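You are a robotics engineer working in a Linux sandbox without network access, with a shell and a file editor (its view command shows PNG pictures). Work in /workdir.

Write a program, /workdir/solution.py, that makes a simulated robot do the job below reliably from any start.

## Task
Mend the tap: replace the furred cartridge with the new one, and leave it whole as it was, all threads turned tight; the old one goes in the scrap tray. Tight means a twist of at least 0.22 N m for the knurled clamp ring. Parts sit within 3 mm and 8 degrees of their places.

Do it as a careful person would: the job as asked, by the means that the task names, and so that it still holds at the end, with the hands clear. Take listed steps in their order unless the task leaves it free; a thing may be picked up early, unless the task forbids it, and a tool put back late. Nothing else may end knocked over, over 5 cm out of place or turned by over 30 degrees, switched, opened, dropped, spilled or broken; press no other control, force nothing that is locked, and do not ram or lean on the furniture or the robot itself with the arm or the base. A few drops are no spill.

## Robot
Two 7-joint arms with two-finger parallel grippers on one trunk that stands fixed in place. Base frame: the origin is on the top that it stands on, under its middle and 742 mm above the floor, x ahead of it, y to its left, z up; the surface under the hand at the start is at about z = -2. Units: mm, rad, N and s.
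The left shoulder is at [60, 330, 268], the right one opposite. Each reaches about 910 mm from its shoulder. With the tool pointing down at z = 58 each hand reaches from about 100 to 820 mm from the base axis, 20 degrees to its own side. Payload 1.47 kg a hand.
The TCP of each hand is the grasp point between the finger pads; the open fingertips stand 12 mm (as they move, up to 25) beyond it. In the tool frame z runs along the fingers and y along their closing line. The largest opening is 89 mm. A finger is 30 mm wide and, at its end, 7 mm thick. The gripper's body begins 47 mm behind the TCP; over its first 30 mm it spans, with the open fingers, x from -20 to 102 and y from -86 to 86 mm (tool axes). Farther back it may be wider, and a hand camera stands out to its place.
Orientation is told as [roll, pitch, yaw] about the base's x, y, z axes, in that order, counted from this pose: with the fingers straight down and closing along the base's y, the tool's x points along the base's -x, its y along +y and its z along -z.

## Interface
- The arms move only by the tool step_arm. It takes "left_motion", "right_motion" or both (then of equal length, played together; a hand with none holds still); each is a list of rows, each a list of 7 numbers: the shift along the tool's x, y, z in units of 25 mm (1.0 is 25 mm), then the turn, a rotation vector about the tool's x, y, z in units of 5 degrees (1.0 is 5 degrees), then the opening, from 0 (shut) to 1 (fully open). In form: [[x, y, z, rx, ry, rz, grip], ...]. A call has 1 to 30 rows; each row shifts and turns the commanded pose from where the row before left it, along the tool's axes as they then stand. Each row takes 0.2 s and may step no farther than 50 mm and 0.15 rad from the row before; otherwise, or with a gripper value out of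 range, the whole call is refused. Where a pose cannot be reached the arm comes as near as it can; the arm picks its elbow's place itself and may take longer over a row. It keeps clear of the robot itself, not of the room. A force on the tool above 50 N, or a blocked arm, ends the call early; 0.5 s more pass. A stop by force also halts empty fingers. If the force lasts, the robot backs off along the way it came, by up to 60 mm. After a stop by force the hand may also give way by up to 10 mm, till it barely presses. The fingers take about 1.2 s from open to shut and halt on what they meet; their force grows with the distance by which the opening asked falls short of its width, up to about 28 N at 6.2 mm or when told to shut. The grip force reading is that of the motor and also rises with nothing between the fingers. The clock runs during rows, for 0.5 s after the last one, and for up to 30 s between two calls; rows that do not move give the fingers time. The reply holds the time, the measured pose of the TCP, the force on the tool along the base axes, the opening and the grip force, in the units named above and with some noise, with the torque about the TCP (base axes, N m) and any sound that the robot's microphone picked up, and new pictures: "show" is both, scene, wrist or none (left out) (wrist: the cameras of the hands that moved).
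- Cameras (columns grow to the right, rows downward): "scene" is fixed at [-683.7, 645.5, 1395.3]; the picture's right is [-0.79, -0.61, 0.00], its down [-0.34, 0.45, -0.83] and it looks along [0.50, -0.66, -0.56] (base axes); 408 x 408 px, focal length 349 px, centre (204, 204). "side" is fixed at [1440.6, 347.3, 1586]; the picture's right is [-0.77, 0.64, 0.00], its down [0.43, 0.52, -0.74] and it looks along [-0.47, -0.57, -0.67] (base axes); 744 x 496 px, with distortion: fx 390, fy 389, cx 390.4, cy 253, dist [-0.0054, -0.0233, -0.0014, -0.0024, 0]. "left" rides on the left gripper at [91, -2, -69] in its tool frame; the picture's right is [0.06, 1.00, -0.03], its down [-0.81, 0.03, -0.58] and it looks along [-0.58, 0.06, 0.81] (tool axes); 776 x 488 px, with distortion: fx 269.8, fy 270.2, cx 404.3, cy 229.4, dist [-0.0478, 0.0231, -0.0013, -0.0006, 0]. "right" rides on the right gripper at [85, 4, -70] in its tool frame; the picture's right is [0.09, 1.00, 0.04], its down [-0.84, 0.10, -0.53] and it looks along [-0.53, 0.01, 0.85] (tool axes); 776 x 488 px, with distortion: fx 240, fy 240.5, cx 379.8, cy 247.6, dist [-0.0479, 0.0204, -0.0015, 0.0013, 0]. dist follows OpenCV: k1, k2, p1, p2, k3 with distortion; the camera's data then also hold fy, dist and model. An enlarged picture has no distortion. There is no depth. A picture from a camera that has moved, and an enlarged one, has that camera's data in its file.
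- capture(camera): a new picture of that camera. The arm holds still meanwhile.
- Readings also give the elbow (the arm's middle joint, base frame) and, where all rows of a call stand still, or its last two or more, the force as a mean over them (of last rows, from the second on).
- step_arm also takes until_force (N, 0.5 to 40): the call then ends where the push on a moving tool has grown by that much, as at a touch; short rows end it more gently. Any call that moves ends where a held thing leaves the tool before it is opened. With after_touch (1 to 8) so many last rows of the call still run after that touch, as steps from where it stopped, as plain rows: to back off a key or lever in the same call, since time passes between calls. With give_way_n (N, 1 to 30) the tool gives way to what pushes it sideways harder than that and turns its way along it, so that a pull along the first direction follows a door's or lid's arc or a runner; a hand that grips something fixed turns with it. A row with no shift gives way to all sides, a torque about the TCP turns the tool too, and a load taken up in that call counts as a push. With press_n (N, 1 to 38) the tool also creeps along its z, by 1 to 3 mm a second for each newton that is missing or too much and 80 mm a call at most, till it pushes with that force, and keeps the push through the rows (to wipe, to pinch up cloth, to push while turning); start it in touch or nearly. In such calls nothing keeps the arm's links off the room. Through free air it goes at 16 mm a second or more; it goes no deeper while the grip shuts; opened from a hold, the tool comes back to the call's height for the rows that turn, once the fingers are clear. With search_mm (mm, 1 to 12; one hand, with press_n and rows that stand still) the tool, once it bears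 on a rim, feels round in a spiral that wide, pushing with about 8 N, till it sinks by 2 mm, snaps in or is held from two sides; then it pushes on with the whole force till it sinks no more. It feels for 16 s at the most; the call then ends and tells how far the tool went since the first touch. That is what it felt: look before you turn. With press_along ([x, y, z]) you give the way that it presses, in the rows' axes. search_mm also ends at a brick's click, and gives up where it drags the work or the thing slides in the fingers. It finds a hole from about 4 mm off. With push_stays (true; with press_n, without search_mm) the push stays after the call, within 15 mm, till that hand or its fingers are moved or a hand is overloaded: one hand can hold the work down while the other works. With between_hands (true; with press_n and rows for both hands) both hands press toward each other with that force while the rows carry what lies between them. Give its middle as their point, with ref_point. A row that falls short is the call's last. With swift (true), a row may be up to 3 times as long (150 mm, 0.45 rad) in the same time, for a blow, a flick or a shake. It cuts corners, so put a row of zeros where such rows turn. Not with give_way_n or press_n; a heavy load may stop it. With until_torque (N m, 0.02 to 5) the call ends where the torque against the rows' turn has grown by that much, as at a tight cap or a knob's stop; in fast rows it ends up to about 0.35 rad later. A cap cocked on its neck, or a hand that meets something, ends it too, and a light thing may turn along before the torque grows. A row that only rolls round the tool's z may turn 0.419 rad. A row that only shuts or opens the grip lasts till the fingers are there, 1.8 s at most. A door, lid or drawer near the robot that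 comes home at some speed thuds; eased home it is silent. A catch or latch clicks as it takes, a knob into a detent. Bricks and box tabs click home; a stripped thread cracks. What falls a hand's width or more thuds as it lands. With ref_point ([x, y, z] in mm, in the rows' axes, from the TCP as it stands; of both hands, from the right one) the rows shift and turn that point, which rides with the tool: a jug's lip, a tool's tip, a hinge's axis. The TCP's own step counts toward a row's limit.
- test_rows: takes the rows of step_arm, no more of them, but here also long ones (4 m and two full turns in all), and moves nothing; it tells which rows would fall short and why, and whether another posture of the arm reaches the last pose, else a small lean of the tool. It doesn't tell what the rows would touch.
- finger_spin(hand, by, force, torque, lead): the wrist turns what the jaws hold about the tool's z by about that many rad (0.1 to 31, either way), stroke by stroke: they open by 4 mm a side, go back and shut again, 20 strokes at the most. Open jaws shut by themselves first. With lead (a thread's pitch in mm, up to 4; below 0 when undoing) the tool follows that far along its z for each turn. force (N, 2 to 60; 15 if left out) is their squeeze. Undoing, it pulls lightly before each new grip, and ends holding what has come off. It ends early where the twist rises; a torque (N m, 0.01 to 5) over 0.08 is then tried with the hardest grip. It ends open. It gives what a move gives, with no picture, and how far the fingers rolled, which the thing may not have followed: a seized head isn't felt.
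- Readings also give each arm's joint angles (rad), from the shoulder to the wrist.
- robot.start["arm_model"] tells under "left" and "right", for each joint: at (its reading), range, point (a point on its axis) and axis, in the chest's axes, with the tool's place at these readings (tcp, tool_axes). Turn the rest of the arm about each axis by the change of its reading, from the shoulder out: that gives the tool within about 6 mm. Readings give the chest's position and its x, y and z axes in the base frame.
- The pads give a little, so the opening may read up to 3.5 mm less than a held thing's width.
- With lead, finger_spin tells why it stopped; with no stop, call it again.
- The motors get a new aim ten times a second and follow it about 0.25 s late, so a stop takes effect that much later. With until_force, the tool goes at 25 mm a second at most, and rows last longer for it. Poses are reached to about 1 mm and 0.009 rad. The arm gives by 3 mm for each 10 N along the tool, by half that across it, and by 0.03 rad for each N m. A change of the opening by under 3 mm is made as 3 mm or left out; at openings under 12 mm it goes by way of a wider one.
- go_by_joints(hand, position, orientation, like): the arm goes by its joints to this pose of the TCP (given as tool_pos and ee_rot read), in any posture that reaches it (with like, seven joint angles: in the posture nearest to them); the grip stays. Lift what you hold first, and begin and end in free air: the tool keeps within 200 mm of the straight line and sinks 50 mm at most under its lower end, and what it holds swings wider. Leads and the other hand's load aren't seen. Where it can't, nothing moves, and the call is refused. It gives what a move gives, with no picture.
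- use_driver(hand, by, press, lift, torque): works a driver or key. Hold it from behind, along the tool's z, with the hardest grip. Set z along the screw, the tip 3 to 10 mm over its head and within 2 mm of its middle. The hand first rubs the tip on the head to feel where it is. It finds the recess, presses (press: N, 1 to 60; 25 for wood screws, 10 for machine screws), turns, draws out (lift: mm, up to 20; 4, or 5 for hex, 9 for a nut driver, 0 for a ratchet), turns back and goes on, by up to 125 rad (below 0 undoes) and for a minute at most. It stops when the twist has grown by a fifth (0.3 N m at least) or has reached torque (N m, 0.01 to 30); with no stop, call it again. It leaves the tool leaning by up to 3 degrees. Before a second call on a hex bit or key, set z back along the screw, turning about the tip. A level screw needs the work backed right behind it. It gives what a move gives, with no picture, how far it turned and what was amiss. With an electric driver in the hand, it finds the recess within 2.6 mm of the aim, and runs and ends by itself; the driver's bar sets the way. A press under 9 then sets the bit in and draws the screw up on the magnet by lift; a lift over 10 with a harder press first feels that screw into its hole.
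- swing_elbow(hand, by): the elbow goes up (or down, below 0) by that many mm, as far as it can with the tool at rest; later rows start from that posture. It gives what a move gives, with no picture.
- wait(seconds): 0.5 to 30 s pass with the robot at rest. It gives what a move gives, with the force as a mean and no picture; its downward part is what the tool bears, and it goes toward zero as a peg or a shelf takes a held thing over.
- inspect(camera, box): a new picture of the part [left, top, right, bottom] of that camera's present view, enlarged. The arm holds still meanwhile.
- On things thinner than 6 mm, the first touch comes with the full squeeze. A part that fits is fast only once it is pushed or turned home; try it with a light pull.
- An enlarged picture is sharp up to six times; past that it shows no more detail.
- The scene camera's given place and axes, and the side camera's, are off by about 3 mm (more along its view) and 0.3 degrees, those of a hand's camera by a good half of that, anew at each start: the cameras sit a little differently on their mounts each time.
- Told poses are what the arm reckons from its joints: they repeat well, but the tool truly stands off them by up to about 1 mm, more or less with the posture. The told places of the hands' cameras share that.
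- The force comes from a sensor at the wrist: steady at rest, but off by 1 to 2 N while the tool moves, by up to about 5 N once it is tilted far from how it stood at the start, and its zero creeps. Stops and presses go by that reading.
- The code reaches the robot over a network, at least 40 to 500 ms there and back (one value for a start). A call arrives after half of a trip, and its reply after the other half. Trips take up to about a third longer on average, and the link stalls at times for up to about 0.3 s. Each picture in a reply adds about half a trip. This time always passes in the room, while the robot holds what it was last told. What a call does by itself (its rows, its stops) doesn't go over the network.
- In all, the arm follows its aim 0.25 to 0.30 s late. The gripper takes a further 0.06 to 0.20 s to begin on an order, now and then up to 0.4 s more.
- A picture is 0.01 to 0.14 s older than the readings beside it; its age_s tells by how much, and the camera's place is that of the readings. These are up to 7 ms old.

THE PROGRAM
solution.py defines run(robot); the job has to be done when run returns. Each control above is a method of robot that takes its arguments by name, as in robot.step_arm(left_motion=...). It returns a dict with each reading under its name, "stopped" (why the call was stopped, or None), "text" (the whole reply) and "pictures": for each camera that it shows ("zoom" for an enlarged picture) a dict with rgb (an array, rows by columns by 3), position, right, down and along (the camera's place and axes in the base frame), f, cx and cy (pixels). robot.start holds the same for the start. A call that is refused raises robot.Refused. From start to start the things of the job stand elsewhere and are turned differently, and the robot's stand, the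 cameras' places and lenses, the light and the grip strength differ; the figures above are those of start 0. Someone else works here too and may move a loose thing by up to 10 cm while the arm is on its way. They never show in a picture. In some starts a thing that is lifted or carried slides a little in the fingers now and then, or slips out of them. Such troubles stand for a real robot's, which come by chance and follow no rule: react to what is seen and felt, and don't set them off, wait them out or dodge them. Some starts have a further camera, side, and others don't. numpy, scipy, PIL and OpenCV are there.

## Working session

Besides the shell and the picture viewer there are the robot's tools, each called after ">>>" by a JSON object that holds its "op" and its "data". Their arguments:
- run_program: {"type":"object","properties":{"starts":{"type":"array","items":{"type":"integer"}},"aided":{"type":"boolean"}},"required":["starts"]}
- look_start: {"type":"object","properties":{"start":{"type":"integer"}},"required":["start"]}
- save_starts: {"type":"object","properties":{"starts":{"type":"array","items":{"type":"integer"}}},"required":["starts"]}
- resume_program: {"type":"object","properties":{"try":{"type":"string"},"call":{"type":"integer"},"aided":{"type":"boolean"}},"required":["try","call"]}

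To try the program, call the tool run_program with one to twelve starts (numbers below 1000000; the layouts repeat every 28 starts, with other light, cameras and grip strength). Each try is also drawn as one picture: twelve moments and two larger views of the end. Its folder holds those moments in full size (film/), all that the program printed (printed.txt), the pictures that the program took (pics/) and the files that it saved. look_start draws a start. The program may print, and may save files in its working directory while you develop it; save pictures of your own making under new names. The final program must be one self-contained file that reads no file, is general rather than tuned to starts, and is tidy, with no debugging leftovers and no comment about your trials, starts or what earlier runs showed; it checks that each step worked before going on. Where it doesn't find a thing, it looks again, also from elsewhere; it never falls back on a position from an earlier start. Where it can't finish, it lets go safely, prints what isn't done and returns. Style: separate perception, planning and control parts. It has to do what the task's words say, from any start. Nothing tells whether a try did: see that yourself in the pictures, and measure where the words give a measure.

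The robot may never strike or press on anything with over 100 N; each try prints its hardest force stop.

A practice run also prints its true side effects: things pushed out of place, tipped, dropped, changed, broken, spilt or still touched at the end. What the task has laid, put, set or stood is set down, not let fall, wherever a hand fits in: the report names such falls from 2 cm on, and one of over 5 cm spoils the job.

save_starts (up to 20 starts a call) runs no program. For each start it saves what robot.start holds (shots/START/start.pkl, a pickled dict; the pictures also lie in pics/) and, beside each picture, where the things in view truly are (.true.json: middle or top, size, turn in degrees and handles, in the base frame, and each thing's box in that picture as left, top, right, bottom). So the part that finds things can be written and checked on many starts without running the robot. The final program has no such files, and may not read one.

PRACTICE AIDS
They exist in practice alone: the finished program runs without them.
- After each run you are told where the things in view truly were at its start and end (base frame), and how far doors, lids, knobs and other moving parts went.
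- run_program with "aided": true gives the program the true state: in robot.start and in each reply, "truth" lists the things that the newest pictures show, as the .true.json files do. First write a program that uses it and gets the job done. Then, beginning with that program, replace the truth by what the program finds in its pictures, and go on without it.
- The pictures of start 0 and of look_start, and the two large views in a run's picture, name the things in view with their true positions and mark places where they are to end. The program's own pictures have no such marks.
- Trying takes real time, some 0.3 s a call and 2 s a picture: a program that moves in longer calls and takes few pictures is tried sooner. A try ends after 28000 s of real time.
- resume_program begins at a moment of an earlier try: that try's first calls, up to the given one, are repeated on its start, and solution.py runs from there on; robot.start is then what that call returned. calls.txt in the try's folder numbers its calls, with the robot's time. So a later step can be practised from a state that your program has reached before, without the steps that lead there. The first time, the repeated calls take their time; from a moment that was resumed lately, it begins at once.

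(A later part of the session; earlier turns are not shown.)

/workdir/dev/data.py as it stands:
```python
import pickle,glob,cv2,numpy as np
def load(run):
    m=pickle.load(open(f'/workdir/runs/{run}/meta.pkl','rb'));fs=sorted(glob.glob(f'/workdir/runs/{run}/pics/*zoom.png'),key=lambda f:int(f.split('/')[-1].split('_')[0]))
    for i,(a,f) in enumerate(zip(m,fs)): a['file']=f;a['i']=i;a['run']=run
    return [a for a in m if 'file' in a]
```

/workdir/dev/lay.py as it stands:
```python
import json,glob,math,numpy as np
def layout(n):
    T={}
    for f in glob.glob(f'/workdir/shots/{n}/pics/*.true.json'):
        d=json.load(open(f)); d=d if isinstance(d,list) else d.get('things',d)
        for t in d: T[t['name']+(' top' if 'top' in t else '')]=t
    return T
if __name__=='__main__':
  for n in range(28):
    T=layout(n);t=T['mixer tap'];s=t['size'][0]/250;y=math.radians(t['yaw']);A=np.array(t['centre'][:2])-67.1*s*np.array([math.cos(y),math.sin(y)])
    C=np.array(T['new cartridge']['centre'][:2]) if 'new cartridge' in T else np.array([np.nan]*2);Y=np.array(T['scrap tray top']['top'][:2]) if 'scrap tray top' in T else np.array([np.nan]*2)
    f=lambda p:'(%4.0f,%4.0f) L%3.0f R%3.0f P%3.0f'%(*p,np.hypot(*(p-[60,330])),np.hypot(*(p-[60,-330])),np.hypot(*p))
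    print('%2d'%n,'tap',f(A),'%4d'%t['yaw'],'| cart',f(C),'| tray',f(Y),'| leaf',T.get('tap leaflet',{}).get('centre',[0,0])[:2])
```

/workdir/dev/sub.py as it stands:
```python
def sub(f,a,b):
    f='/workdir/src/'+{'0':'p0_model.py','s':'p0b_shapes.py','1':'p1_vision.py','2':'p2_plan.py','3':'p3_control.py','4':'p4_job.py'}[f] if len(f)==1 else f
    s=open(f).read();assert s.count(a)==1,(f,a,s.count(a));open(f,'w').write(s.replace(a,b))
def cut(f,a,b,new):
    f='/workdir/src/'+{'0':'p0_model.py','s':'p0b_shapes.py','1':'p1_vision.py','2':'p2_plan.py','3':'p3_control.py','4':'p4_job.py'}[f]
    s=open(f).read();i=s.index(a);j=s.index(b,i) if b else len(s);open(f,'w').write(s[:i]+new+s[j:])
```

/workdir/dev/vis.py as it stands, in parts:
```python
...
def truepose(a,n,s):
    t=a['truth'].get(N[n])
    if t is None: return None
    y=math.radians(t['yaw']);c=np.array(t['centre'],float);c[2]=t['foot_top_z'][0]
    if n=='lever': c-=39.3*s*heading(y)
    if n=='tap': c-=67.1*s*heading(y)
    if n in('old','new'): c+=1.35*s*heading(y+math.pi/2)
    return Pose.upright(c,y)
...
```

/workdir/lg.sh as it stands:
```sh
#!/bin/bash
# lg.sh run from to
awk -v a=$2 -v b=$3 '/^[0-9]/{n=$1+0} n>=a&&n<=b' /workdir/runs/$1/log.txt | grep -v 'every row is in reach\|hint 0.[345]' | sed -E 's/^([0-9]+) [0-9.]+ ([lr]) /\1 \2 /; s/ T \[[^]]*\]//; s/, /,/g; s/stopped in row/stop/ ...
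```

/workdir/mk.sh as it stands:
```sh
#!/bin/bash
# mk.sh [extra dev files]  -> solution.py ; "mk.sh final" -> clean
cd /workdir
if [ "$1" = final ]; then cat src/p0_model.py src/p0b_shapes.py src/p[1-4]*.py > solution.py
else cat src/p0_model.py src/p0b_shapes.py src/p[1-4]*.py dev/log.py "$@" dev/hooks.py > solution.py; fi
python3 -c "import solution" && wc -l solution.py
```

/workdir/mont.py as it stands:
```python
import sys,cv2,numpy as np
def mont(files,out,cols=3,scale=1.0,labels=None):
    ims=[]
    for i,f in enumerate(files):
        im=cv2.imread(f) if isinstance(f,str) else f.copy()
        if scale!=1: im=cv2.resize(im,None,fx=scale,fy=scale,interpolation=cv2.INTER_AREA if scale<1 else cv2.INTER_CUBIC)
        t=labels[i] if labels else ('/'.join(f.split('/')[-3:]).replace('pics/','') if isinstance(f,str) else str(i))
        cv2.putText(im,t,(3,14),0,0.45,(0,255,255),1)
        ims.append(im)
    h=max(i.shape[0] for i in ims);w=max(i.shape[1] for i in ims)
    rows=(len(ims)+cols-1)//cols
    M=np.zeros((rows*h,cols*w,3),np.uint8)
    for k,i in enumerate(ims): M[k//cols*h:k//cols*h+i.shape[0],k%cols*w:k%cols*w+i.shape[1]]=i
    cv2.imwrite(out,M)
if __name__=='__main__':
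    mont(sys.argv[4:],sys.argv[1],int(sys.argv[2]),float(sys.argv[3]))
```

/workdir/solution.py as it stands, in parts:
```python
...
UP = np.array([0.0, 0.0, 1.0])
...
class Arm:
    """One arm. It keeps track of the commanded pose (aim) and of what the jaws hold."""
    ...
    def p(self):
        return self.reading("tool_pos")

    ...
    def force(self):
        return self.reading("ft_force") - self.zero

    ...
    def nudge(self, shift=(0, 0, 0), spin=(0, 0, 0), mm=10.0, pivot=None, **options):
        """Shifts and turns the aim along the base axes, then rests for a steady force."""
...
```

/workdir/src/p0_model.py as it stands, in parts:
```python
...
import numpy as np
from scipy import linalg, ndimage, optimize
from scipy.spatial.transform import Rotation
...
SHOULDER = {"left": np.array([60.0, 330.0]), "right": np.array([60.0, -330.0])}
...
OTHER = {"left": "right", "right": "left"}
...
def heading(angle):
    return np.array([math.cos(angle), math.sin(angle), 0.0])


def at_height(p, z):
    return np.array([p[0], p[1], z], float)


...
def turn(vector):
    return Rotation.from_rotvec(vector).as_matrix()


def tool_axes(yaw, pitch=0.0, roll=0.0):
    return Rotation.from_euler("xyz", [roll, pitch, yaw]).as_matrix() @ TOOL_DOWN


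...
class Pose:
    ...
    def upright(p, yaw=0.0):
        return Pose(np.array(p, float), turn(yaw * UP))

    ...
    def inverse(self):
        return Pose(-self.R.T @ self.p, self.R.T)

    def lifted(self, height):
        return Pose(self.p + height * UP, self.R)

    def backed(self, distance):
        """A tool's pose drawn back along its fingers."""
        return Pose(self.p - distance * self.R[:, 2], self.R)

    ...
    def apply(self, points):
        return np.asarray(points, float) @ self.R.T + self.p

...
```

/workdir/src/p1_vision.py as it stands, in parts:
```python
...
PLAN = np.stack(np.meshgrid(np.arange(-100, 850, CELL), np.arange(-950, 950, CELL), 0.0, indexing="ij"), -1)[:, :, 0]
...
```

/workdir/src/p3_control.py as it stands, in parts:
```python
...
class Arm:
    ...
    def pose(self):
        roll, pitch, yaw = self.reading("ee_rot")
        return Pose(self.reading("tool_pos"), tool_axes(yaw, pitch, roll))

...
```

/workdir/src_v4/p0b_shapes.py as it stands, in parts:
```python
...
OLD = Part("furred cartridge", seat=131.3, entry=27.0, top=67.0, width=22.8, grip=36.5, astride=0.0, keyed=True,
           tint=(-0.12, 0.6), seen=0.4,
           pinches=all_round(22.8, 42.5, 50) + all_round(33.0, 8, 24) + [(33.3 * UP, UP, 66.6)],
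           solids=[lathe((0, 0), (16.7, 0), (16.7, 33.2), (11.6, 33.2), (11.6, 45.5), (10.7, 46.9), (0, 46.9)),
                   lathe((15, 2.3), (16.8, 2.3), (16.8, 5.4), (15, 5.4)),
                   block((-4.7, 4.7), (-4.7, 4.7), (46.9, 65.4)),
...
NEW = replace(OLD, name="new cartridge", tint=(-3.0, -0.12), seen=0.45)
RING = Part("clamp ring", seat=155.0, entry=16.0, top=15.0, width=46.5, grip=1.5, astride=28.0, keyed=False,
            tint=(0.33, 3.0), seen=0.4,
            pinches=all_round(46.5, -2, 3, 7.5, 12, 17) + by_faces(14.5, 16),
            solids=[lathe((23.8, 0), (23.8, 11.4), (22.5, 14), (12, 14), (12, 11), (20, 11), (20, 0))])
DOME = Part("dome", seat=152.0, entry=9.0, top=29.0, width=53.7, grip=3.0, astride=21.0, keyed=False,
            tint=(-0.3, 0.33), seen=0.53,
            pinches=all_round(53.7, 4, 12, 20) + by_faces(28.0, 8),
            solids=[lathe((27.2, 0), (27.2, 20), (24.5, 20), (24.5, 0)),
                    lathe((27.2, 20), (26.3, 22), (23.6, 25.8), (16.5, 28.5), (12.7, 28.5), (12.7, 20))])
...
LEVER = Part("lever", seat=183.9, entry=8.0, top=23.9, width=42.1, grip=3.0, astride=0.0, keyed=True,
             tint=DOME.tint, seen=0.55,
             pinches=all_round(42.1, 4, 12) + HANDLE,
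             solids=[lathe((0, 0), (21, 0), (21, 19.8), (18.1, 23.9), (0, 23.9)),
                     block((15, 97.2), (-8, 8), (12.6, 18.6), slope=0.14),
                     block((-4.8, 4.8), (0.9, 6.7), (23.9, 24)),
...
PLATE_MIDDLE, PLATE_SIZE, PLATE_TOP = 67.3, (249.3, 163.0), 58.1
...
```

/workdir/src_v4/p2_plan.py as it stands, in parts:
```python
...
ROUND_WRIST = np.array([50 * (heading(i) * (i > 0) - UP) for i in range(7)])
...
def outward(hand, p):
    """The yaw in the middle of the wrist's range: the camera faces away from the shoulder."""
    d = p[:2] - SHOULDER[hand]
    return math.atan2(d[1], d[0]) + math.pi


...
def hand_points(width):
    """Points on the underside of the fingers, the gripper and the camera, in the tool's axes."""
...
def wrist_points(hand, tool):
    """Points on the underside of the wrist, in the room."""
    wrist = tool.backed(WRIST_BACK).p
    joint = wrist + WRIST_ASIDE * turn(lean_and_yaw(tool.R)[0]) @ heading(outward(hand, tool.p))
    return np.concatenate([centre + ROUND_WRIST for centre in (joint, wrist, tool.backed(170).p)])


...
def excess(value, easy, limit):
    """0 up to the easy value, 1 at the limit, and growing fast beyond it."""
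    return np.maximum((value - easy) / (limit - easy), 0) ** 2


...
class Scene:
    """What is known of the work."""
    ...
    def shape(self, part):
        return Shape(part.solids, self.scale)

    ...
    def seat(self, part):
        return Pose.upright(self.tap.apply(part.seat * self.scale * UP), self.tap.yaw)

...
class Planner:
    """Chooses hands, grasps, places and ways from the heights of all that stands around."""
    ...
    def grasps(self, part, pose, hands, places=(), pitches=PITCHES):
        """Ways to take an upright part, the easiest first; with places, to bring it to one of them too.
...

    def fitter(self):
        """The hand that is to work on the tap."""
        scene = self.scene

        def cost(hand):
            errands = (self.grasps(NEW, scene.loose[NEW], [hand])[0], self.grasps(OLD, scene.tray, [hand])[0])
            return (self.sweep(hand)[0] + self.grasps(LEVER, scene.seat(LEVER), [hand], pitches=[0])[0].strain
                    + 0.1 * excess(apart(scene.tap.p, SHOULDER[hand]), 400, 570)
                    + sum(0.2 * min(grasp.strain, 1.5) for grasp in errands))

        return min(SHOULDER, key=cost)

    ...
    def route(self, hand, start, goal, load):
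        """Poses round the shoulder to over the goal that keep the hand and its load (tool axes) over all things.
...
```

```bash
cd /workdir && ./lg.sh 038_start320 58 104 150
```

```text
58 l 3 [351.2,-143.2,220.0] [0.3,-0.2,-158.3] F [0.3,0.3,2.8] w 0.0 21.1 el 533 j0.7,0.3,0.4  
59 l 3 [351.2,-143.2,220.0] [0.3,-0.2,-158.3] F [-0.3,1.0,4.2] w 0.0 21.8 el 533 j0.7,0.3,0.4  
60 l 4 [351.0,-143.1,274.4] [-0.1,0.0,-158.3] F [0.1,0.1,0.1] w 0.0 21.6 el 534 j0.7,0.3,0.4  
# < press_top lever 0.74 gap -1.5 
# < measure_tap  0.74 err [0.1,0.0,-0.4] yaw 0.3 t 0.0/0 s 0.967
# corr [-0.88  0.3   1.79] [2.8 0.4 1.5] left s 0.967 z -5.3
# > draw_off lever
62 l 16 [350.7,-142.4,269.1] [-0.2,0.2,121.3] F [0.0,0.1,0.1] w 0.0 21.7 el 535 j0.6,0.3,0.5  
63 l 3 [350.7,-142.4,269.3] [-0.2,0.2,121.3] F [0.2,0.2,0.2] w 62.4 0.1 el 535 j0.6,0.3,0.5  
64 PIC 13 left see_tap  rt 161
# < see_tap  0.61 err [-0.1,0.3,-0.4] yaw 0.4 t 0.1/0 s 0.967
# < see_on_tap lever 0.89 err [-0.2,-0.2,0.0] yaw -0.2 t 0.0/0
# > close_on lever left 0.00 w41 pitch 0
65 l 3 [350.5,-142.5,269.4] [0.2,-0.1,120.8] F [0.1,0.3,0.1] w 62.4 0.1 el 534 j0.6,0.3,0.5  
66 l 17 [350.3,-142.8,198.3] [0.2,-0.1,120.8] F [0.4,0.3,0.2] w 62.4 0.0 el 528 j0.6,0.3,0.5 {'until_force': 7} 
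67 l 3 [350.5,-142.8,198.5] [0.1,-0.1,120.8] F [0.3,0.2,0.7] w 40.8 26.9 el 528 j0.6,0.3,0.5  
68 l 3 [350.5,-142.8,198.5] [0.1,-0.1,120.8] F [0.4,0.4,0.5] w 40.8 27.0 el 528 j0.6,0.3,0.5  
# < close_on lever 0.89 err [-0.2,-0.2,0.0] yaw -0.2 t 0.0/0
# > pull lever
69 l 3 [350.5,-142.8,198.5] [0.1,-0.1,120.8] F [1.0,-1.1,-4.8] w 40.8 26.5 el 528 j0.6,0.3,0.5  
70 l 3 [350.5,-142.8,198.5] [0.1,-0.1,120.8] F [1.1,-1.1,-8.3] w 40.8 26.9 el 528 j0.6,0.3,0.5  
71 l 3 [350.5,-142.8,198.5] [0.1,-0.1,120.8] F [1.7,-2.2,-12.1] w 40.8 26.9 el 528 j0.6,0.3,0.5  
72 l 3 [350.4,-142.6,198.5] [0.1,-0.1,120.8] F [1.8,-2.9,-13.6] w 40.8 27.3 el 528 j0.6,0.3,0.5  
73 l 3 [350.5,-142.8,199.1] [0.1,-0.3,120.8] F [1.1,-1.5,-17.5] w 40.8 26.6 el 527 j0.6,0.3,0.5  
74 l 3 [350.2,-142.7,200.2] [0.1,-0.5,120.8] F [1.3,-0.2,-16.9] w 40.8 26.8 el 527 j0.6,0.3,0.5  
75 l 3 [350.3,-142.7,201.4] [0.1,-0.6,120.8] F [0.8,-1.0,-17.9] w 40.8 27.0 el 527 j0.6,0.3,0.5  
76 l 3 [350.4,-142.7,202.7] [0.1,-0.6,120.8] F [1.3,-1.3,-18.6] w 40.8 27.7 el 527 j0.6,0.3,0.5  
77 l 7 [350.3,-143.2,198.8] [0.1,-0.1,120.8] F [-2.0,4.9,-7.7] w 40.8 26.8 el 527 j0.6,0.3,0.5  
78 l 3 [351.2,-143.9,218.3] [0.1,-0.6,120.7] F [0.7,-0.3,-18.6] w 40.8 27.4 el 529 j0.6,0.3,0.5  
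79 l 11 [351.8,-144.6,206.2] [0.1,-0.2,120.7] F [-1.6,3.2,-11.8] w 40.8 27.3 el 527 j0.6,0.3,0.5  
80 l 3 [351.0,-144.4,220.8] [0.1,-0.5,120.9] F [-0.2,0.5,-17.0] w 40.8 27.0 el 529 j0.6,0.3,0.5  
81 l 14 [351.2,-144.2,200.7] [0.1,-0.2,120.8] F [-1.4,3.1,-11.7] w 40.8 26.7 el 526 j0.6,0.4,0.5  
# ! pull lever 0.89
# ! draw_off lever 0.89
# PRINT Trying again: the lever did not come off
# > let_go lever
82 l 3 [350.2,-143.0,198.5] [0.1,-0.1,120.8] F [0.4,0.3,0.0] w 62.8 0.1 el 528 j0.6,0.3,0.5  
83 l 3 [350.7,-144.1,248.2] [0.1,-0.1,120.8] F [0.2,0.5,0.0] w 62.8 0.0 el 532 j0.6,0.3,0.5  
# > draw_off lever
85 l 5 [350.6,-142.4,269.4] [0.1,0.0,121.3] F [0.3,0.4,0.1] w 62.8 0.0 el 533 j0.6,0.3,0.5  
86 PIC 14 left see_tap  rt 214
# < see_tap  0.60 err [-0.3,0.2,-0.4] yaw -0.3 t 0.1/0 s 0.967
# < see_on_tap lever 0.89 err [-0.4,-0.2,-0.1] yaw -0.9 t 0.0/0
# > close_on lever left 0.00 w41 pitch 0
87 l 3 [350.7,-143.5,269.0] [0.1,0.0,121.3] F [0.3,0.4,0.0] w 62.8 0.0 el 534 j0.6,0.3,0.5  
88 l 16 [351.0,-143.7,199.0] [0.1,0.0,121.3] F [0.4,0.3,0.3] w 62.8 0.0 el 528 j0.6,0.3,0.5 {'until_force': 7} 
89 l 3 [350.7,-144.0,199.3] [0.1,0.0,121.3] F [-0.4,0.2,0.7] w 40.8 27.7 el 528 j0.6,0.3,0.5  
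90 l 3 [350.8,-144.0,199.3] [0.1,0.0,121.3] F [-0.7,-0.2,0.7] w 40.8 27.5 el 528 j0.6,0.3,0.5  
# < close_on lever 0.89 err [-0.4,-0.2,-0.1] yaw -0.9 t 0.0/0
# > pull lever
91 l 3 [350.7,-144.0,199.3] [0.1,0.0,121.3] F [0.2,-0.4,-1.9] w 40.8 28.0 el 528 j0.6,0.3,0.5  
92 l 3 [350.7,-144.0,199.3] [0.1,0.0,121.3] F [1.1,-1.3,-7.4] w 40.8 27.4 el 528 j0.6,0.3,0.5  
93 l 3 [350.7,-144.0,199.3] [0.1,0.0,121.3] F [1.1,-1.2,-10.9] w 40.8 28.1 el 528 j0.6,0.3,0.5  
94 l 3 [350.7,-143.8,199.3] [0.1,0.0,121.3] F [1.7,-2.0,-14.6] w 40.8 28.2 el 528 j0.6,0.3,0.5  
95 l 3 [350.9,-144.1,199.5] [0.2,-0.2,121.3] F [0.2,-0.1,-15.6] w 40.8 27.6 el 528 j0.6,0.3,0.5  
96 l 3 [350.9,-143.4,200.5] [0.0,-0.4,121.3] F [0.9,-0.5,-17.5] w 40.8 28.3 el 528 j0.6,0.3,0.5  
97 l 3 [350.7,-143.5,201.6] [0.0,-0.4,121.3] F [1.1,-0.6,-17.7] w 40.8 27.6 el 527 j0.6,0.3,0.5  
98 l 3 [351.0,-143.6,203.1] [-0.1,-0.4,121.3] F [1.0,-0.9,-18.2] w 40.8 28.0 el 527 j0.6,0.3,0.5  
99 l 7 [351.2,-143.9,199.3] [-0.1,0.0,121.2] F [0.0,0.9,-9.3] w 40.8 28.7 el 528 j0.6,0.3,0.5  
100 l 3 [351.3,-145.0,219.9] [-0.2,-0.4,121.3] F [0.8,-0.6,-18.6] w 40.8 28.4 el 529 j0.6,0.3,0.5  
101 l 11 [352.0,-144.9,207.4] [-0.2,0.0,121.2] F [-1.5,3.3,-11.7] w 40.8 27.6 el 528 j0.6,0.3,0.5  
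102 l 3 [351.7,-145.3,222.2] [-0.2,-0.4,121.4] F [-0.1,0.2,-17.6] w 40.8 27.3 el 529 j0.6,0.3,0.5  
103 l 14 [352.2,-144.9,202.4] [-0.2,-0.1,121.2] F [-1.8,3.3,-11.7] w 40.8 28.1 el 527 j0.6,0.4,0.5  
# ! pull lever 0.89
# ! draw_off lever 0.89
# PRINT Trying again: the lever did not come off
# > let_go lever
104 l 3 [350.4,-143.0,199.6] [-0.2,0.0,121.2] F [0.2,0.5,0.1] w 62.8 0.1 el 527 j0.6,0.3,0.5  
```

```bash
cd /workdir && python3 - <<'E'
import pickle
m=pickle.load(open('runs/038_start322/meta.pkl','rb'));last=None
for a in m:
    t=a['truth'].get('mixer tap')
    if t and (t['centre'],t['yaw'])!=last: last=(t['centre'],t['yaw']);print(a['n'],a['tag'],last)
E
```

```text
6 survey  ([277.0, 462.0, 79.0], 62.0)
77 see_held lever ([276.0, 462.0, 79.0], 62.0)
183 see_held clamp ring ([276.0, 461.0, 79.0], 61.0)
212 see_held furred cartridge ([275.0, 461.0, 79.0], 61.0)
471 see_tap  ([296.0, 437.0, 79.0], 36.0)
```

```bash
cd /workdir && awk '/^[0-9]/{n=$1+0} n>=432&&n<=471' runs/038_start322/log.txt | sed -E 's/^([0-9]+) [0-9.]+ ([lr]) /\1 \2 /; s/, /,/g; s/ el .* j[-0-9.,]*//' | cut -c1-200; echo; python3 - <<'E'
import re,glob
# pull statistics: peak force and whether a tug was needed
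rows=[]
for f in sorted(glob.glob('/workdir/runs/0[23]*/log.txt')):
    cur=None;out=[]
    for l in open(f):
        if l.startswith('# > pull'): cur=[l.split()[3],0,0,None];out.append(cur);continue
        if cur is None: continue
        if l.startswith('#'): cur=None;continue
        m=re.match(r'\d+ \S+ [lr] (\d+) \[(.*?)\].*? F \[(.*?)\]',l)
        if m and cur[3] is None:
            z=float(m[2].split(',')[2]);cur[1]=min(cur[1],float(m[3].split(',')[2]));cur[2]+=1
            if 'pop' in l: cur[3]=cur[2]
    o=[f'{c[0][0]}{-c[1]:.0f}/{c[3]}' for c in out if c[0] in('lever','dome')][:3]
    rows.append(f.split('/')[3].replace('start','')+':'+','.join(o))
print(' '.join(r for r in rows if r[:3]>='024'))
E
```

```text
432 l 3 [241.0,400.0,172.1] [0.0,0.0,-84.6] F [-3.9,0.1,1.8] T [-0.12,-0.24,0.3] w 46.4 27.5  
433 l 3 [240.6,400.2,172.3] [-0.1,0.0,-86.0] F [0.5,0.9,0.1] T [-0.11,0.78,0.15] w 46.4 28.1  
434 l 3 [241.1,400.4,172.2] [0.2,0.0,-87.2] F [5.0,-0.5,-0.7] T [0.04,0.31,-0.26] w 46.4 27.5  
435 l 3 [241.1,400.3,172.2] [-0.1,0.0,-88.5] F [-7.0,-1.5,1.7] T [0.07,-0.84,0.51] w 46.4 27.4  
436 l 3 [240.8,400.3,172.2] [0.0,0.0,-89.8] F [-7.7,-1.5,3.5] T [0.02,-0.86,0.51] w 46.4 28.1  
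437 l 3 [241.2,400.6,172.2] [0.1,0.0,-90.9] F [1.6,1.6,-0.6] T [0.05,-0.24,-0.07] w 46.4 27.5  
438 l 3 [240.9,400.6,172.1] [0.1,0.0,-92.1] F [0.4,0.9,-0.7] T [-0.03,-0.45,-0.06] w 46.7 27.9  
439 l 3 [240.8,400.8,172.2] [0.2,0.0,-93.6] F [6.0,1.6,-0.3] T [0.01,1.0,-0.26] w 46.7 28.5  
440 l 3 [241.4,400.5,172.2] [0.0,0.0,-94.7] F [-4.7,2.7,0.9] T [-0.23,-0.27,0.43] w 46.7 27.8  
441 l 3 [241.4,400.4,172.2] [0.2,0.0,-96.1] F [6.1,1.2,-0.7] T [0.07,0.97,-0.14] w 46.7 27.9  
442 l 3 [241.2,400.5,172.2] [0.2,0.0,-97.3] F [5.5,0.7,-0.8] T [0.15,0.57,-0.21] w 46.7 28.3  
443 l 3 [241.5,400.7,172.2] [0.0,-0.1,-98.5] F [-8.0,-1.0,3.0] T [-0.12,-1.27,0.56] w 46.7 27.8  
444 l 3 [241.5,400.9,172.1] [0.1,0.0,-99.5] F [3.5,-0.7,2.2] T [0.18,1.62,0.44] w 46.7 27.5  
445 l 3 [241.6,400.7,172.2] [0.2,0.0,-101.1] F [6.5,1.7,-0.4] T [0.27,1.26,-0.2] w 46.7 28.3  
446 l 3 [241.2,400.6,172.2] [0.1,0.1,-102.3] F [5.9,2.1,-0.6] T [0.23,1.09,-0.22] w 46.7 28.2  
447 l 3 [241.3,400.6,172.1] [0.1,0.0,-103.6] F [5.9,1.1,-0.7] T [0.46,1.56,-0.08] w 46.7 28.0  
448 l 3 [241.4,400.6,172.1] [0.1,0.1,-104.9] F [1.6,1.6,-0.5] T [-0.08,-0.47,-0.11] w 46.7 27.9  
449 l 3 [241.4,400.6,172.1] [0.2,0.1,-104.9] F [0.7,0.2,-0.6] T [-0.02,0.09,0.0] w 57.9 0.1  
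450 l 4 [241.6,400.0,171.8] [-0.3,-0.2,-78.8] F [0.2,-0.1,-0.5] T [0.01,0.03,0.0] w 57.9 0.0  
451 l 3 [241.8,399.9,172.2] [0.1,0.1,-78.9] F [0.3,0.0,-0.5] T [0.0,0.03,0.01] w 57.9 0.0  
452 l 3 [240.8,399.6,172.2] [0.0,0.1,-79.1] F [-5.7,-3.0,4.0] T [-0.16,-0.17,-0.1] w 46.4 27.7  
453 l 3 [240.9,399.5,172.2] [0.0,0.2,-79.1] F [-5.3,-0.9,3.3] T [-0.14,-0.43,-0.11] w 46.4 27.7  
454 l 22 [240.7,399.1,172.2] [0.1,0.1,-80.3] F [0.3,1.6,-0.5] T [0.1,-0.35,-0.41] w 46.4 27.6 {'until_torque': 0.15,'press_n': 4,'give_way_n': 3} stopped in row 2 (left hand): the torque grew by the a
455 l 3 [240.7,399.1,172.1] [0.1,0.0,-80.7] F [-1.1,0.1,2.1] T [-0.3,0.45,0.26] w 46.4 27.4  
456 l 3 [240.7,398.9,172.4] [0.1,0.0,-81.6] F [1.6,0.1,-0.4] T [0.15,-0.73,0.17] w 46.4 27.4  
457 l 3 [240.6,399.1,172.3] [0.1,0.0,-83.1] F [-5.3,-0.8,2.4] T [-0.01,-0.87,0.51] w 46.7 27.9  
458 l 3 [240.2,399.4,172.3] [0.0,0.0,-84.5] F [-4.7,0.3,3.5] T [-0.08,0.1,0.44] w 46.7 27.8  
459 l 3 [240.4,399.7,172.0] [0.0,0.0,-85.8] F [3.5,-0.5,5.5] T [-0.12,1.61,0.13] w 46.7 28.1  
460 l 3 [240.8,399.9,172.1] [0.0,0.0,-87.0] F [-4.7,0.8,4.9] T [-0.2,-0.09,0.41] w 46.7 28.0  
461 l 3 [240.7,400.0,172.0] [0.1,0.0,-88.1] F [5.4,-0.7,-0.5] T [0.1,0.36,-0.32] w 46.7 27.9  
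462 l 3 [240.7,400.2,172.0] [0.1,0.0,-89.5] F [3.2,1.7,-0.9] T [0.02,-0.45,0.07] w 46.7 27.6  
463 l 3 [240.3,399.7,172.1] [0.0,0.0,-90.7] F [-7.9,-0.1,0.7] T [0.01,-1.38,0.4] w 46.7 27.8  
464 l 3 [241.0,399.7,172.3] [0.2,0.0,-92.0] F [3.6,1.7,-0.9] T [0.02,-0.21,-0.1] w 46.7 27.8  
465 l 3 [240.9,399.9,172.3] [0.0,0.0,-93.1] F [-6.2,2.0,0.2] T [-0.08,-1.16,0.52] w 46.7 27.6  
466 l 3 [240.7,399.9,172.2] [0.1,0.0,-94.4] F [-1.7,2.1,-1.0] T [-0.14,-1.27,0.08] w 46.7 27.9  
467 l 3 [240.9,400.2,172.2] [0.0,0.0,-95.5] F [-2.3,0.6,1.9] T [0.19,0.12,0.62] w 46.7 27.5  
468 l 3 [241.1,400.0,172.2] [0.1,0.1,-96.4] F [4.2,2.6,-0.3] T [-0.04,0.97,0.56] w 46.7 28.4  
# < screw_on clamp ring 0.53 twist 0.55
469 l 3 [241.1,400.1,172.2] [0.0,0.1,-96.2] F [0.6,0.1,-0.7] T [-0.02,0.08,0.0] w 69.1 0.0  
470 l 3 [240.7,399.5,222.5] [0.1,0.1,-97.2] F [0.7,0.2,-0.6] T [-0.02,0.09,0.0] w 68.8 0.1  
471 PIC 45 left see_tap  rt 1030
# < see_tap  0.47 err [-15.1,13.6,0.6] yaw 17.2 t 0.1/0 s 1.005
# > press_top clamp ring

024_17: 025_10:l20/6,d18/5 025_12:l18/7,d14/5 025_16:l18/6,d14/6 025_2:l9/4,d9/4 025_25:l16/5,d13/4 025_27:l15/5,d11/4 025_3:l19/9,d14/5 025_4:l14/6,d8/3 025_8:l15/5,d12/5 025_9:l14/6,d9/4 026_12:l18/11,d16/5 026_15:l20/7,d14/5 026_16:l19/7,d14/5 026_2:l13/4,d7/3 026_22:l20/10,d9/4 026_26:l15/5,d9/4 026_4:l14/6,d9/4,d13/5 026_9:l12/5,d9/4 027_1:l18/6,d10/4 027_13:l16/5,d13/5 027_14:l18/6,d6/3 027_18:l16/5,d10/4 027_22:l19/7,d9/4 027_27:l12/5,d8/3 027_5:l14/5,d7/3 027_6:l18/9,d16/5 028_280:l11/4 028_281:l11/4,d11/4 028_286:l6/3,d9/4 028_287:l13/4 028_289:l13/5,d15/5 028_293:l18/7,d15/5 028_297:l17/6,d18/6 028_298:l18/6,d7/3 028_299:l12/4,d10/4 028_300:l17/6,d11/5 028_303:l18/6,d11/5 028_305:l19/10,d11/5 031_280:l7/4,d15/5 031_287:l12/4,d10/4 031_289:l14/5,d14/5 031_310:l9/4,d16/5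 031_311:l14/5,d10/4 031_312:l16/6,d15/5 031_313:l7/4,d14/6 031_316:l16/5,d15/5 036_280:d13/5 037_287:d10/4 038_289:l15/5,d12/4 038_314:l11/4,d2/2 038_315:l13/4,d11/4 038_317:l15/5,d15/5 038_318:l11/4,d6/3 038_319:l10/4,d9/4 038_320:l19/None,l19/None,l18/None 038_321:l15/5,d10/5 038_322:l10/4,d8/3 038_323:l16/5,d13/5 038_324:l18/6,d9/4 038_325:l18/6,d11/4
```

```bash
cd /workdir && cat > dev/tw.py <<'E'
import re,glob,sys
for f in sorted(glob.glob('/workdir/runs/0*/log.txt')):
    if f.split('/')[3][:3]<sys.argv[1]: continue
    on=False;seqs=[];cur=None;tot=0;last=None
    for l in open(f):
        if l.startswith('# > screw_on'): on=True;tot=0;last=None;continue
        if l.startswith('#'): on=False;cur=None
        m=on and re.match(r'(\d+) \S+ [lr] (\d+) \[(.*?)\] \[(.*?)\] F \[(.*?)\] T \[(.*?)\] w \S+ (\S+)',l)
        if not m: continue
        yaw=float(m[4].split(',')[2])
        if float(m[7])<10: cur=None
        elif last is not None: tot+=(last-yaw+20)%360-20
        last=yaw
        if cur is not None: cur.append('%.0f'%(10*float(m[6].split(',')[2])))
        if 'torque grew' in l: cur=[];seqs.append((tot,cur))
    if seqs and (len(seqs)>1 or len(seqs[0][1])>int(sys.argv[2])): print(f.split('/')[3].replace('start',''),' | '.join('@%d '%t+' '.join(s) for t,s in seqs))
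    elif seqs: print(f.split('/')[3].replace('start',''),'@%d '%seqs[0][0]+' '.join(seqs[0][1]),end=' ; ')
E
python3 dev/tw.py 025 8
```

```text
025_10 @801 -2 -2 -1 2 0 4 -2 4 -0 -1 1 4 4 4 5
025_12 @1123 0 2 2 2 2 2 1 3 2 2 2 5 5
025_16 @1132 1 4 4 5 ; 025_2 @816 4 4 6 ; 025_25 @1081 3 6 5 ; 025_27 @879 2 2 3 3 3 1 -0 0 0 2 2 2 5 6
025_3 @1056 -1 0 1 2 4 4 5 ; 025_4 @1219 1 -1 2 3 2 2 2 2 1 4 4 4
025_8 @822 -0 2 0 3 3 2 2 -0 4 1 4 6 7
026_12 @1123 1 1 2 1 2 2 3 3 3 5 5
026_15 @914 -0 3 5 6 ; 026_16 @1131 2 5 5 ; 026_2 @849 4 2 5 6 ; 026_22 @918 -0 4 1 5 5 6 ; 026_26 @1023 2 3 4 5 ; 026_4 @1149 -0 1 3 1 4 4 3 3 3 2 2 1 1 4 4 5
026_9 @900 -0 1 6 6 ; 027_1 @1139 1 2 -0 -1 0 2 7 7 ; 027_13 @763 2 -0 3 4 4 3 3 2 1 0 2 4 5 5
027_14 @817 1 -1 1 -0 -1 2 -2 0 -0 2 5 3 7
027_18 @892 1 -0 -1 2 2 3 4 4 5
027_22 @897 4 5 3 ; 027_27 @922 3 5 5 ; 027_5 @1138 0 1 0 -2 1 -1 4 -0 5 7 4
028_281 @1176 0 1 -1 3 3 -0 1 2 4 7
028_286 @1107 0 1 -1 2 3 2 3 3 5 4
028_293 @726 2 -1 2 -0 0 6 4 7 ; 028_297 @962 2 3 4 3 4 5 6 ; 028_298 @920 4 6 5 ; 028_299 @1080 3 2 3 5 5 ; 028_300 @924 1 -0 1 -1 2 2 2 2 2 4 0 6 3 5
028_303 @1094 0 2 3 4 4 4 3 4 4 2 1 1 1 2 3 4 4 6
028_305 @1077 1 4 4 6 ; 031_280 @883 -1 1 2 3 3 3 3 1 2 3 1 4 2 2 5 6
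031_287 @1088 -0 0 0 0 0 1 1 0 -1 1 -0 -0 -1 -0 -1 0 -0 2 1 1 | @1115 4 4 6
031_310 @866 -1 2 -1 2 2 2 1 1 1 0 2 4 5 4
031_311 @1086 1 1 3 2 5 4 4 ; 031_312 @1183 1 1 1 2 3 2 3 4 4 5
031_313 @1173 1 1 2 2 4 4 3 3 4 4 6
031_316 @837 0 -0 1 1 2 2 -0 4 1 3 4 5
038_289 @856 4 6 5 ; 038_314 @1108 -2 1 2 0 3 1 4 3 6
038_315 @1112 4 6 7 ; 038_317 @916 5 7 8 ; 038_318 @817 -2 -2 2 2 2 4 4 4 ; 038_319 @1136 0 1 2 2 3 2 3 2 3 7
038_321 @730 6 5 4 ; 038_322 @804 -1 0 0 -0 -0 0 1 0 -0 0 -0 -1 1 1 1 1 2 -1 2 -1 | @830 -1 -0 0 3 2 -3 5 5 -1 -1 -3 4 -1 -2 6 4 -2 -2 -1 -1 | @856 3 2 5 4 1 4 -3 1 4 -1 5 1 6 6
038_323 @949 -0 1 1 -0 0 1 2 3 2 4 4 4 5
038_324 @1131 2 3 3 4 2 6 ; 038_325 @961 1 2 2 3 4 5 4 ; 
```

```bash
cd /workdir && python3 - <<'E'
import pickle,glob,collections
o=[]
for f in sorted(glob.glob('runs/0[23]*/meta.pkl')):
    if f[5:8]<'024': continue
    m=[a for a in pickle.load(open(f,'rb')) if 'mixer tap' in a['truth']]
    for a,b in zip(m,m[1:]):
        d=b['truth']['mixer tap']['yaw']-a['truth']['mixer tap']['yaw']
        if abs(d)>=2: o.append(f"{f[5:-9].replace('start','')} {b['n']} {b['tag']} {d}")
print(' | '.join(o))
E
cat > dev/x2.py <<'E'
def run(robot):
    R=dict(robot.start);robot.start['pictures']=robot.capture(camera='left')['pictures']
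    a=Arm(robot,'left',R);a.opening=0.0;a.held_width=a.width;seated=a.p[2]
    def tap():
        return [(t['name'][:9],t['centre'],t['tilt']) for t in robot.capture(camera='left')['truth'] if t['name'] in('mixer tap','tap lever')]
    for pre,tug in ((0,18),(0,24),(0,30),(0,38),(0,48)):
        a.nudge((seated+pre-a.aim.p[2])*UP,mm=2.0);a.heard=''
        a.nudge(tug*UP,mm=50)
        print(pre,tug,round(a.p[2]-seated,1),a.force,a.heard,tap())
        if a.force[2]>-6: break
E
./mk.sh final; cat dev/x2.py >> solution.py
```

```text
038_322 471 see_tap  -25.0
1863 solution.py
```

>>> {"op": "resume_program", "data": {"try": "038_start320", "call": 68, "aided": true}}

```text
start 320: the program ran to its end; ended at 159 s after 16 calls; force stops 0; side effects: tp lever is still touched; picture: runs/039_start320/film.png
truly, at the start (base frame, mm): mixer tap middle [384.0, -198.0, 75.0], turned -59.0 degrees; new cartridge middle [127.0, 13.0, 39.0], turned 63.0 degrees; tap dome middle [350.0, -143.0, 156.0], turned -59.0 degrees; tap lever middle [370.0, -175.0, 189.0], turned -59.0 degrees; scrap tray top [35.0, 149.0, -1.0], turned -60.0 degrees; tap leaflet middle [614.0, 26.0, 128.0], turned -52.0 degrees
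truly, at the end (base frame, mm): mixer tap middle [378.0, -185.0, 75.0], turned -57.0 degrees; new cartridge middle [127.0, 13.0, 39.0], turned 63.0 degrees; tap dome middle [343.0, -131.0, 156.0], turned -57.0 degrees; tap lever middle [371.0, -174.0, 225.0], turned -57.0 degrees; scrap tray top [35.0, 149.0, -1.0], turned -60.0 degrees; tap leaflet middle [614.0, 26.0, 128.0], turned -52.0 degrees; cartridge stand middle [126.0, 14.0, 4.0], turned -57.0 degrees
0 18 16.7 [ -0.3   0.6 -16.7]  [('mixer tap', [378.0, -188.0, 86.0], 5), ('tap lever', [369.0, -174.0, 201.0], 5)]
0 24 23.3 [ -1.7   1.3 -14.3]  [('mixer tap', [375.0, -184.0, 89.0], 7), ('tap lever', [369.0, -174.0, 206.0], 7)]
0 30 29.7 [ -1.3   1.9 -14.6]  [('mixer tap', [373.0, -181.0, 93.0], 9), ('tap lever', [369.0, -173.0, 209.0], 9)]
0 38 37.4 [ -1.2   2.2 -13.9]  [('mixer tap', [371.0, -176.0, 97.0], 11), ('tap lever', [369.0, -173.0, 213.0], 11)]
0 48 49.0 [ 0.4  0.4 -0.6] heard: pop [('mixer tap', [378.0, -185.0, 75.0], 0), ('tap lever', [371.0, -175.0, 225.0], 6)]
```

```bash
cd /workdir && cat dev/t5.py; python3 - <<'E'
import sys;sys.path.insert(0,'dev')
from sub import *
sub('2','''    def fitter(self):''','''    def steadying(self, hand, start, other):
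        """Ways on which a shut hand reaches in under the other one to the tap's plate, the easiest first."""
        scene, options = self.scene, []
        arm = np.linspace(other.p[:2], SHOULDER[OTHER[hand]], 12)[:, None] + ROUND_WRIST[:, :2]
        taken = spatial.KDTree(np.concatenate([other.apply(hand_points(55))[:, :2], *arm]))

        def crowding(poses):
            points = np.concatenate([[*pose.apply(hand_points(0)), *wrist_points(hand, pose) + 90 * UP] for pose in poses])
            return excess(taken.query(points[points[:, 2] > other.p[2] - 20, :2])[0].min(initial=99), 60, 25)

        for x, y, lean, i, twist in itertools.product((-25, 30, 85), (-55, 55), (0.6, 0.9), range(16), (-2, -1, 1, 2)):
            R = turn(lean * heading(i * math.pi / 8)) @ tool_axes(outward(hand, scene.tap.p) + twist)
            corner = min(hand_points(0)[:30] @ R.T, key=lambda point: point[2])
            tool = Pose(scene.tap.apply(np.multiply((x, y, PLATE_TOP), scene.scale)) - corner, R)
            way = [tool.lifted(10).backed(distance) for distance in (240, 160, 80, 0)]
            options.append((max(self.strain(hand, pose, 0, 0) for pose in way) + crowding(way) + x / 400, way))
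        ways = [(strain, self.route(hand, start, way[0], np.empty((0, 3))) + way)
                for strain, way in sorted(options, key=lambda option: option[0])[:40]]
        ways = sorted(((strain + crowding(way), way) for strain, way in ways), key=lambda option: option[0])
        return ways

    def fitter(self):''')
sub('0','linalg, ndimage, optimize','linalg, ndimage, optimize, spatial')
E
cat > dev/t25.py <<'E'
from vis import *
import os,time
done=set()
for run in sorted(os.listdir('/workdir/runs'),reverse=True):
    n=int(run.split('start')[1])%28 if 'start' in run else None
    if n in done or not os.path.exists(f'/workdir/runs/{run}/cal.pkl') or run[:3] in('036','037'): continue
    m=load(run);cal=pickle.load(open(f'/workdir/runs/{run}/cal.pkl','rb'));T={}
    if 'top' not in cal or cal['top'].shape!=PLAN.shape[:2]: continue
    for a in m[:8]: T.update(a['truth'])
    done.add(n);a={'truth':T};s=cal['s'];tap=truepose(a,'tap',s);new=truepose(a,'new',s);tr=T.get('scrap tray') or T['scrap tray top']
    tray=Pose.upright(at_height(tr.get('centre') or tr['top'],tap.p[2]+4),math.radians(tr['yaw']))
    sc=Scene(cal['top'],tap,s,tray,new.p,[OLD,RING,DOME,LEVER],{NEW:new});pl=Planner(sc);h=cal['hand'];o=OTHER[h]
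    place=at_height(SHOULDER[o]*(5.5,2.0),430);start=Pose(place,tool_axes(outward(o,place)))
    out=[]
    for part in (LEVER,DOME):
        t0=time.time()
        g=pl.grasps(part,sc.seat(part),[h],pitches=[0])[0]
        c,way=pl.steadying(o,start,sc.seat(part)@g.tool)[0]
        out.append('%.2f at %s back %s'%(c,tap.inverse().apply(way[-1].p)[:2].round(),way[-4].p.round()))
    print(n,h[0],tap.p[:2].round(),round(math.degrees(tap.yaw)),*out,'%.1fs'%(time.time()-t0))
E
cd dev; python3 t25.py | sort -n
```

```text
exec(open('/workdir/dev/vis.py').read())
from lay import layout
import time
for n in range(28):
    T=dict(truth=layout(n));s=T['truth']['mixer tap']['size'][0]/250;tap=truepose(T,'tap',s);new=truepose(T,'new',s);Y=T['truth']['scrap tray top']
    top=(PLAN[...,0]>0)&(PLAN[...,0]<540)&(PLAN[...,1]>-520)&(PLAN[...,1]<700)
    sc=Scene(top,tap,s,Pose.upright(Y['top'],math.radians(Y['yaw'])),new.p,[OLD,RING,DOME,LEVER],{NEW:new})
    t=time.time();p=Planner(sc);t1=time.time()-t;h=p.fitter();sw=p.sweep(h)
    g=p.grasps(NEW,new,[h],[sc.seat(NEW)],[0])[0];g2=p.grasps(NEW,new,SHOULDER)[0]
    tr=min(p.strain(h,q@sc.grasp(OLD),23) for q in p.tray_places())
    tr2=min(p.strain(OTHER[h],q@sc.grasp(OLD,0,pi),23) for q in p.tray_places() for pi in PITCHES)
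    out=['oth %.2f'%tr2]
    for part in(LEVER,DOME,RING):
        sc.fitted.remove(part);p=Planner(sc);q=p.parking_place(part,sc.grasp(part).inverse(),h,tap.p,h);sc.loose[part]=q;out.append('(%d,%d)%.1f'%(*q.p[:2],p.strain(h,q@sc.grasp(part),part.width)))
    print(n,h,'sweep %.2f %.1f'%(sw[0],sw[2]-sw[1]),'lev %.2f'%p.grasps(LEVER,sc.seat(LEVER),[h],pitches=[0])[0].strain,'new %.2f (%s %.2f)'%(g.strain,g2.hand,g2.strain),'tray %.2f'%tr,*out,'%.2f %.1f'%(t1,time.time()-t))
0 l [ 268. -163.] -98 0.82 at [97. 55.] back [ 381. -440.  243.] 4.13 at [-17.  65.] back [ 460. -104.  291.] 1.1s
1 l [ 314. -183.] -84 2.65 at [102. -69.] back [ 256. -481.  246.] 2.65 at [102. -69.] back [ 256. -481.  246.] 1.1s
2 l [249. -31.] -59 2.07 at [ 93. -65.] back [ 313. -318.  238.] 4.48 at [83. 56.] back [ 464. -125.  290.] 1.1s
3 l [195. -39.] -96 0.82 at [94. 56.] back [ 374. -271.  239.] 3.52 at [94. 56.] back [ 374. -271.  239.] 1.1s
4 l [ 346. -160.] -126 0.82 at [91. 67.] back [ 347. -461.  239.] 1.37 at [104.  46.] back [ 250. -445.  234.] 1.1s
5 l [259. 300.] 83 1.21 at [-33. -62.] back [389.  86. 244.] 2.10 at [-37. -73.] back [327.  66. 239.] 1.1s
6 l [188. 148.] 22 0.55 at [-39. -68.] back [ 249. -103.  229.] 3.85 at [-39. -68.] back [ 249. -103.  229.] 1.1s
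7 r [ 198. -175.] -4 0.68 at [101.  71.] back [304.  76. 242.] 1.24 at [81. 75.] back [356.  68. 240.] 1.1s
8 l [ 384. -132.] -154 0.56 at [-29.  71.] back [ 441. -371.  245.] 0.72 at [53. 58.] back [ 290. -381.  240.] 1.0s
9 l [ 389. -126.] -87 1.62 at [100. -67.] back [ 327. -417.  243.] 1.25 at [ 89. -73.] back [ 270. -344.  291.] 1.0s
10 r [  95. -154.] -2 0.82 at [103.  62.] back [272.  79. 240.] 0.89 at [103.  62.] back [272.  79. 240.] 1.1s
11 r [ 351. -263.] -120 0.57 at [-25. -73.] back [229. -31. 240.] 0.57 at [-31. -78.] back [299.  -9. 236.] 1.1s
12 l [ 351. -142.] -59 1.31 at [ 93. -53.] back [ 353. -437.  238.] 2.97 at [ 93. -53.] back [ 353. -437.  238.] 1.1s
13 l [ 349. -157.] -130 0.60 at [-24.  69.] back [ 417. -372.  239.] 0.82 at [105.  58.] back [ 326. -463.  238.] 1.0s
14 l [245. 402.] 62 0.89 at [ 25. -62.] back [383. 222. 242.] 4.46 at [ 26. -71.] back [320. 204. 238.] 1.1s
15 l [ 260. -103.] -82 1.51 at [96. 60.] back [ 428. -285.  298.] 3.17 at [-39.  67.] back [456. -54. 295.] 1.1s
16 l [ 291. -107.] -85 1.91 at [97. 66.] back [ 490. -146.  286.] 5.15 at [41. 64.] back [483. -91. 288.] 1.1s
17 l [ 302. -165.] -73 2.51 at [ 96. -69.] back [ 264. -465.  245.] 2.72 at [ 96. -69.] back [ 264. -465.  245.] 1.1s
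18 r [262. 104.] 92 1.68 at [ 85. -64.] back [375. 316. 286.] 5.25 at [ 85. -64.] back [375. 316. 286.] 1.1s
19 r [ 250. -340.] -24 0.68 at [92. 71.] back [ 363. -124.  240.] 1.50 at [71. 68.] back [ 415. -133.  238.] 1.1s
20 l [ 257. -148.] -80 2.30 at [92. 59.] back [ 427. -324.  292.] 3.06 at [-15.  67.] back [446. -69. 288.] 1.1s
21 r [ 234. -157.] -83 0.71 at [31. 69.] back [439. -46. 238.] 4.62 at [-46.  60.] back [154.  29. 232.] 1.1s
22 l [166. -45.] -62 1.62 at [74. 58.] back [377. -31. 287.] 2.73 at [90. 54.] back [381. -47. 289.] 1.1s
23 l [ 326. -122.] -97 1.37 at [42. 56.] back [ 449. -344.  242.] 4.98 at [87. 57.] back [ 469. -311.  293.] 1.1s
24 l [191. -76.] -95 1.19 at [96. 58.] back [ 374. -309.  239.] 2.56 at [97. 71.] back [ 253. -367.  234.] 1.1s
25 l [ 279. -149.] -73 2.64 at [76. 60.] back [ 484. -256.  283.] 4.53 at [41. 58.] back [ 472. -119.  282.] 1.1s
26 l [168. -41.] -35 1.29 at [ 91. -57.] back [ 282. -314.  236.] 2.25 at [80. 58.] back [403. -40. 286.] 1.1s
27 r [254. 114.] 85 1.25 at [ 90. -64.] back [398. 371. 235.] 3.77 at [ 90. -64.] back [398. 371. 235.] 1.1s
```

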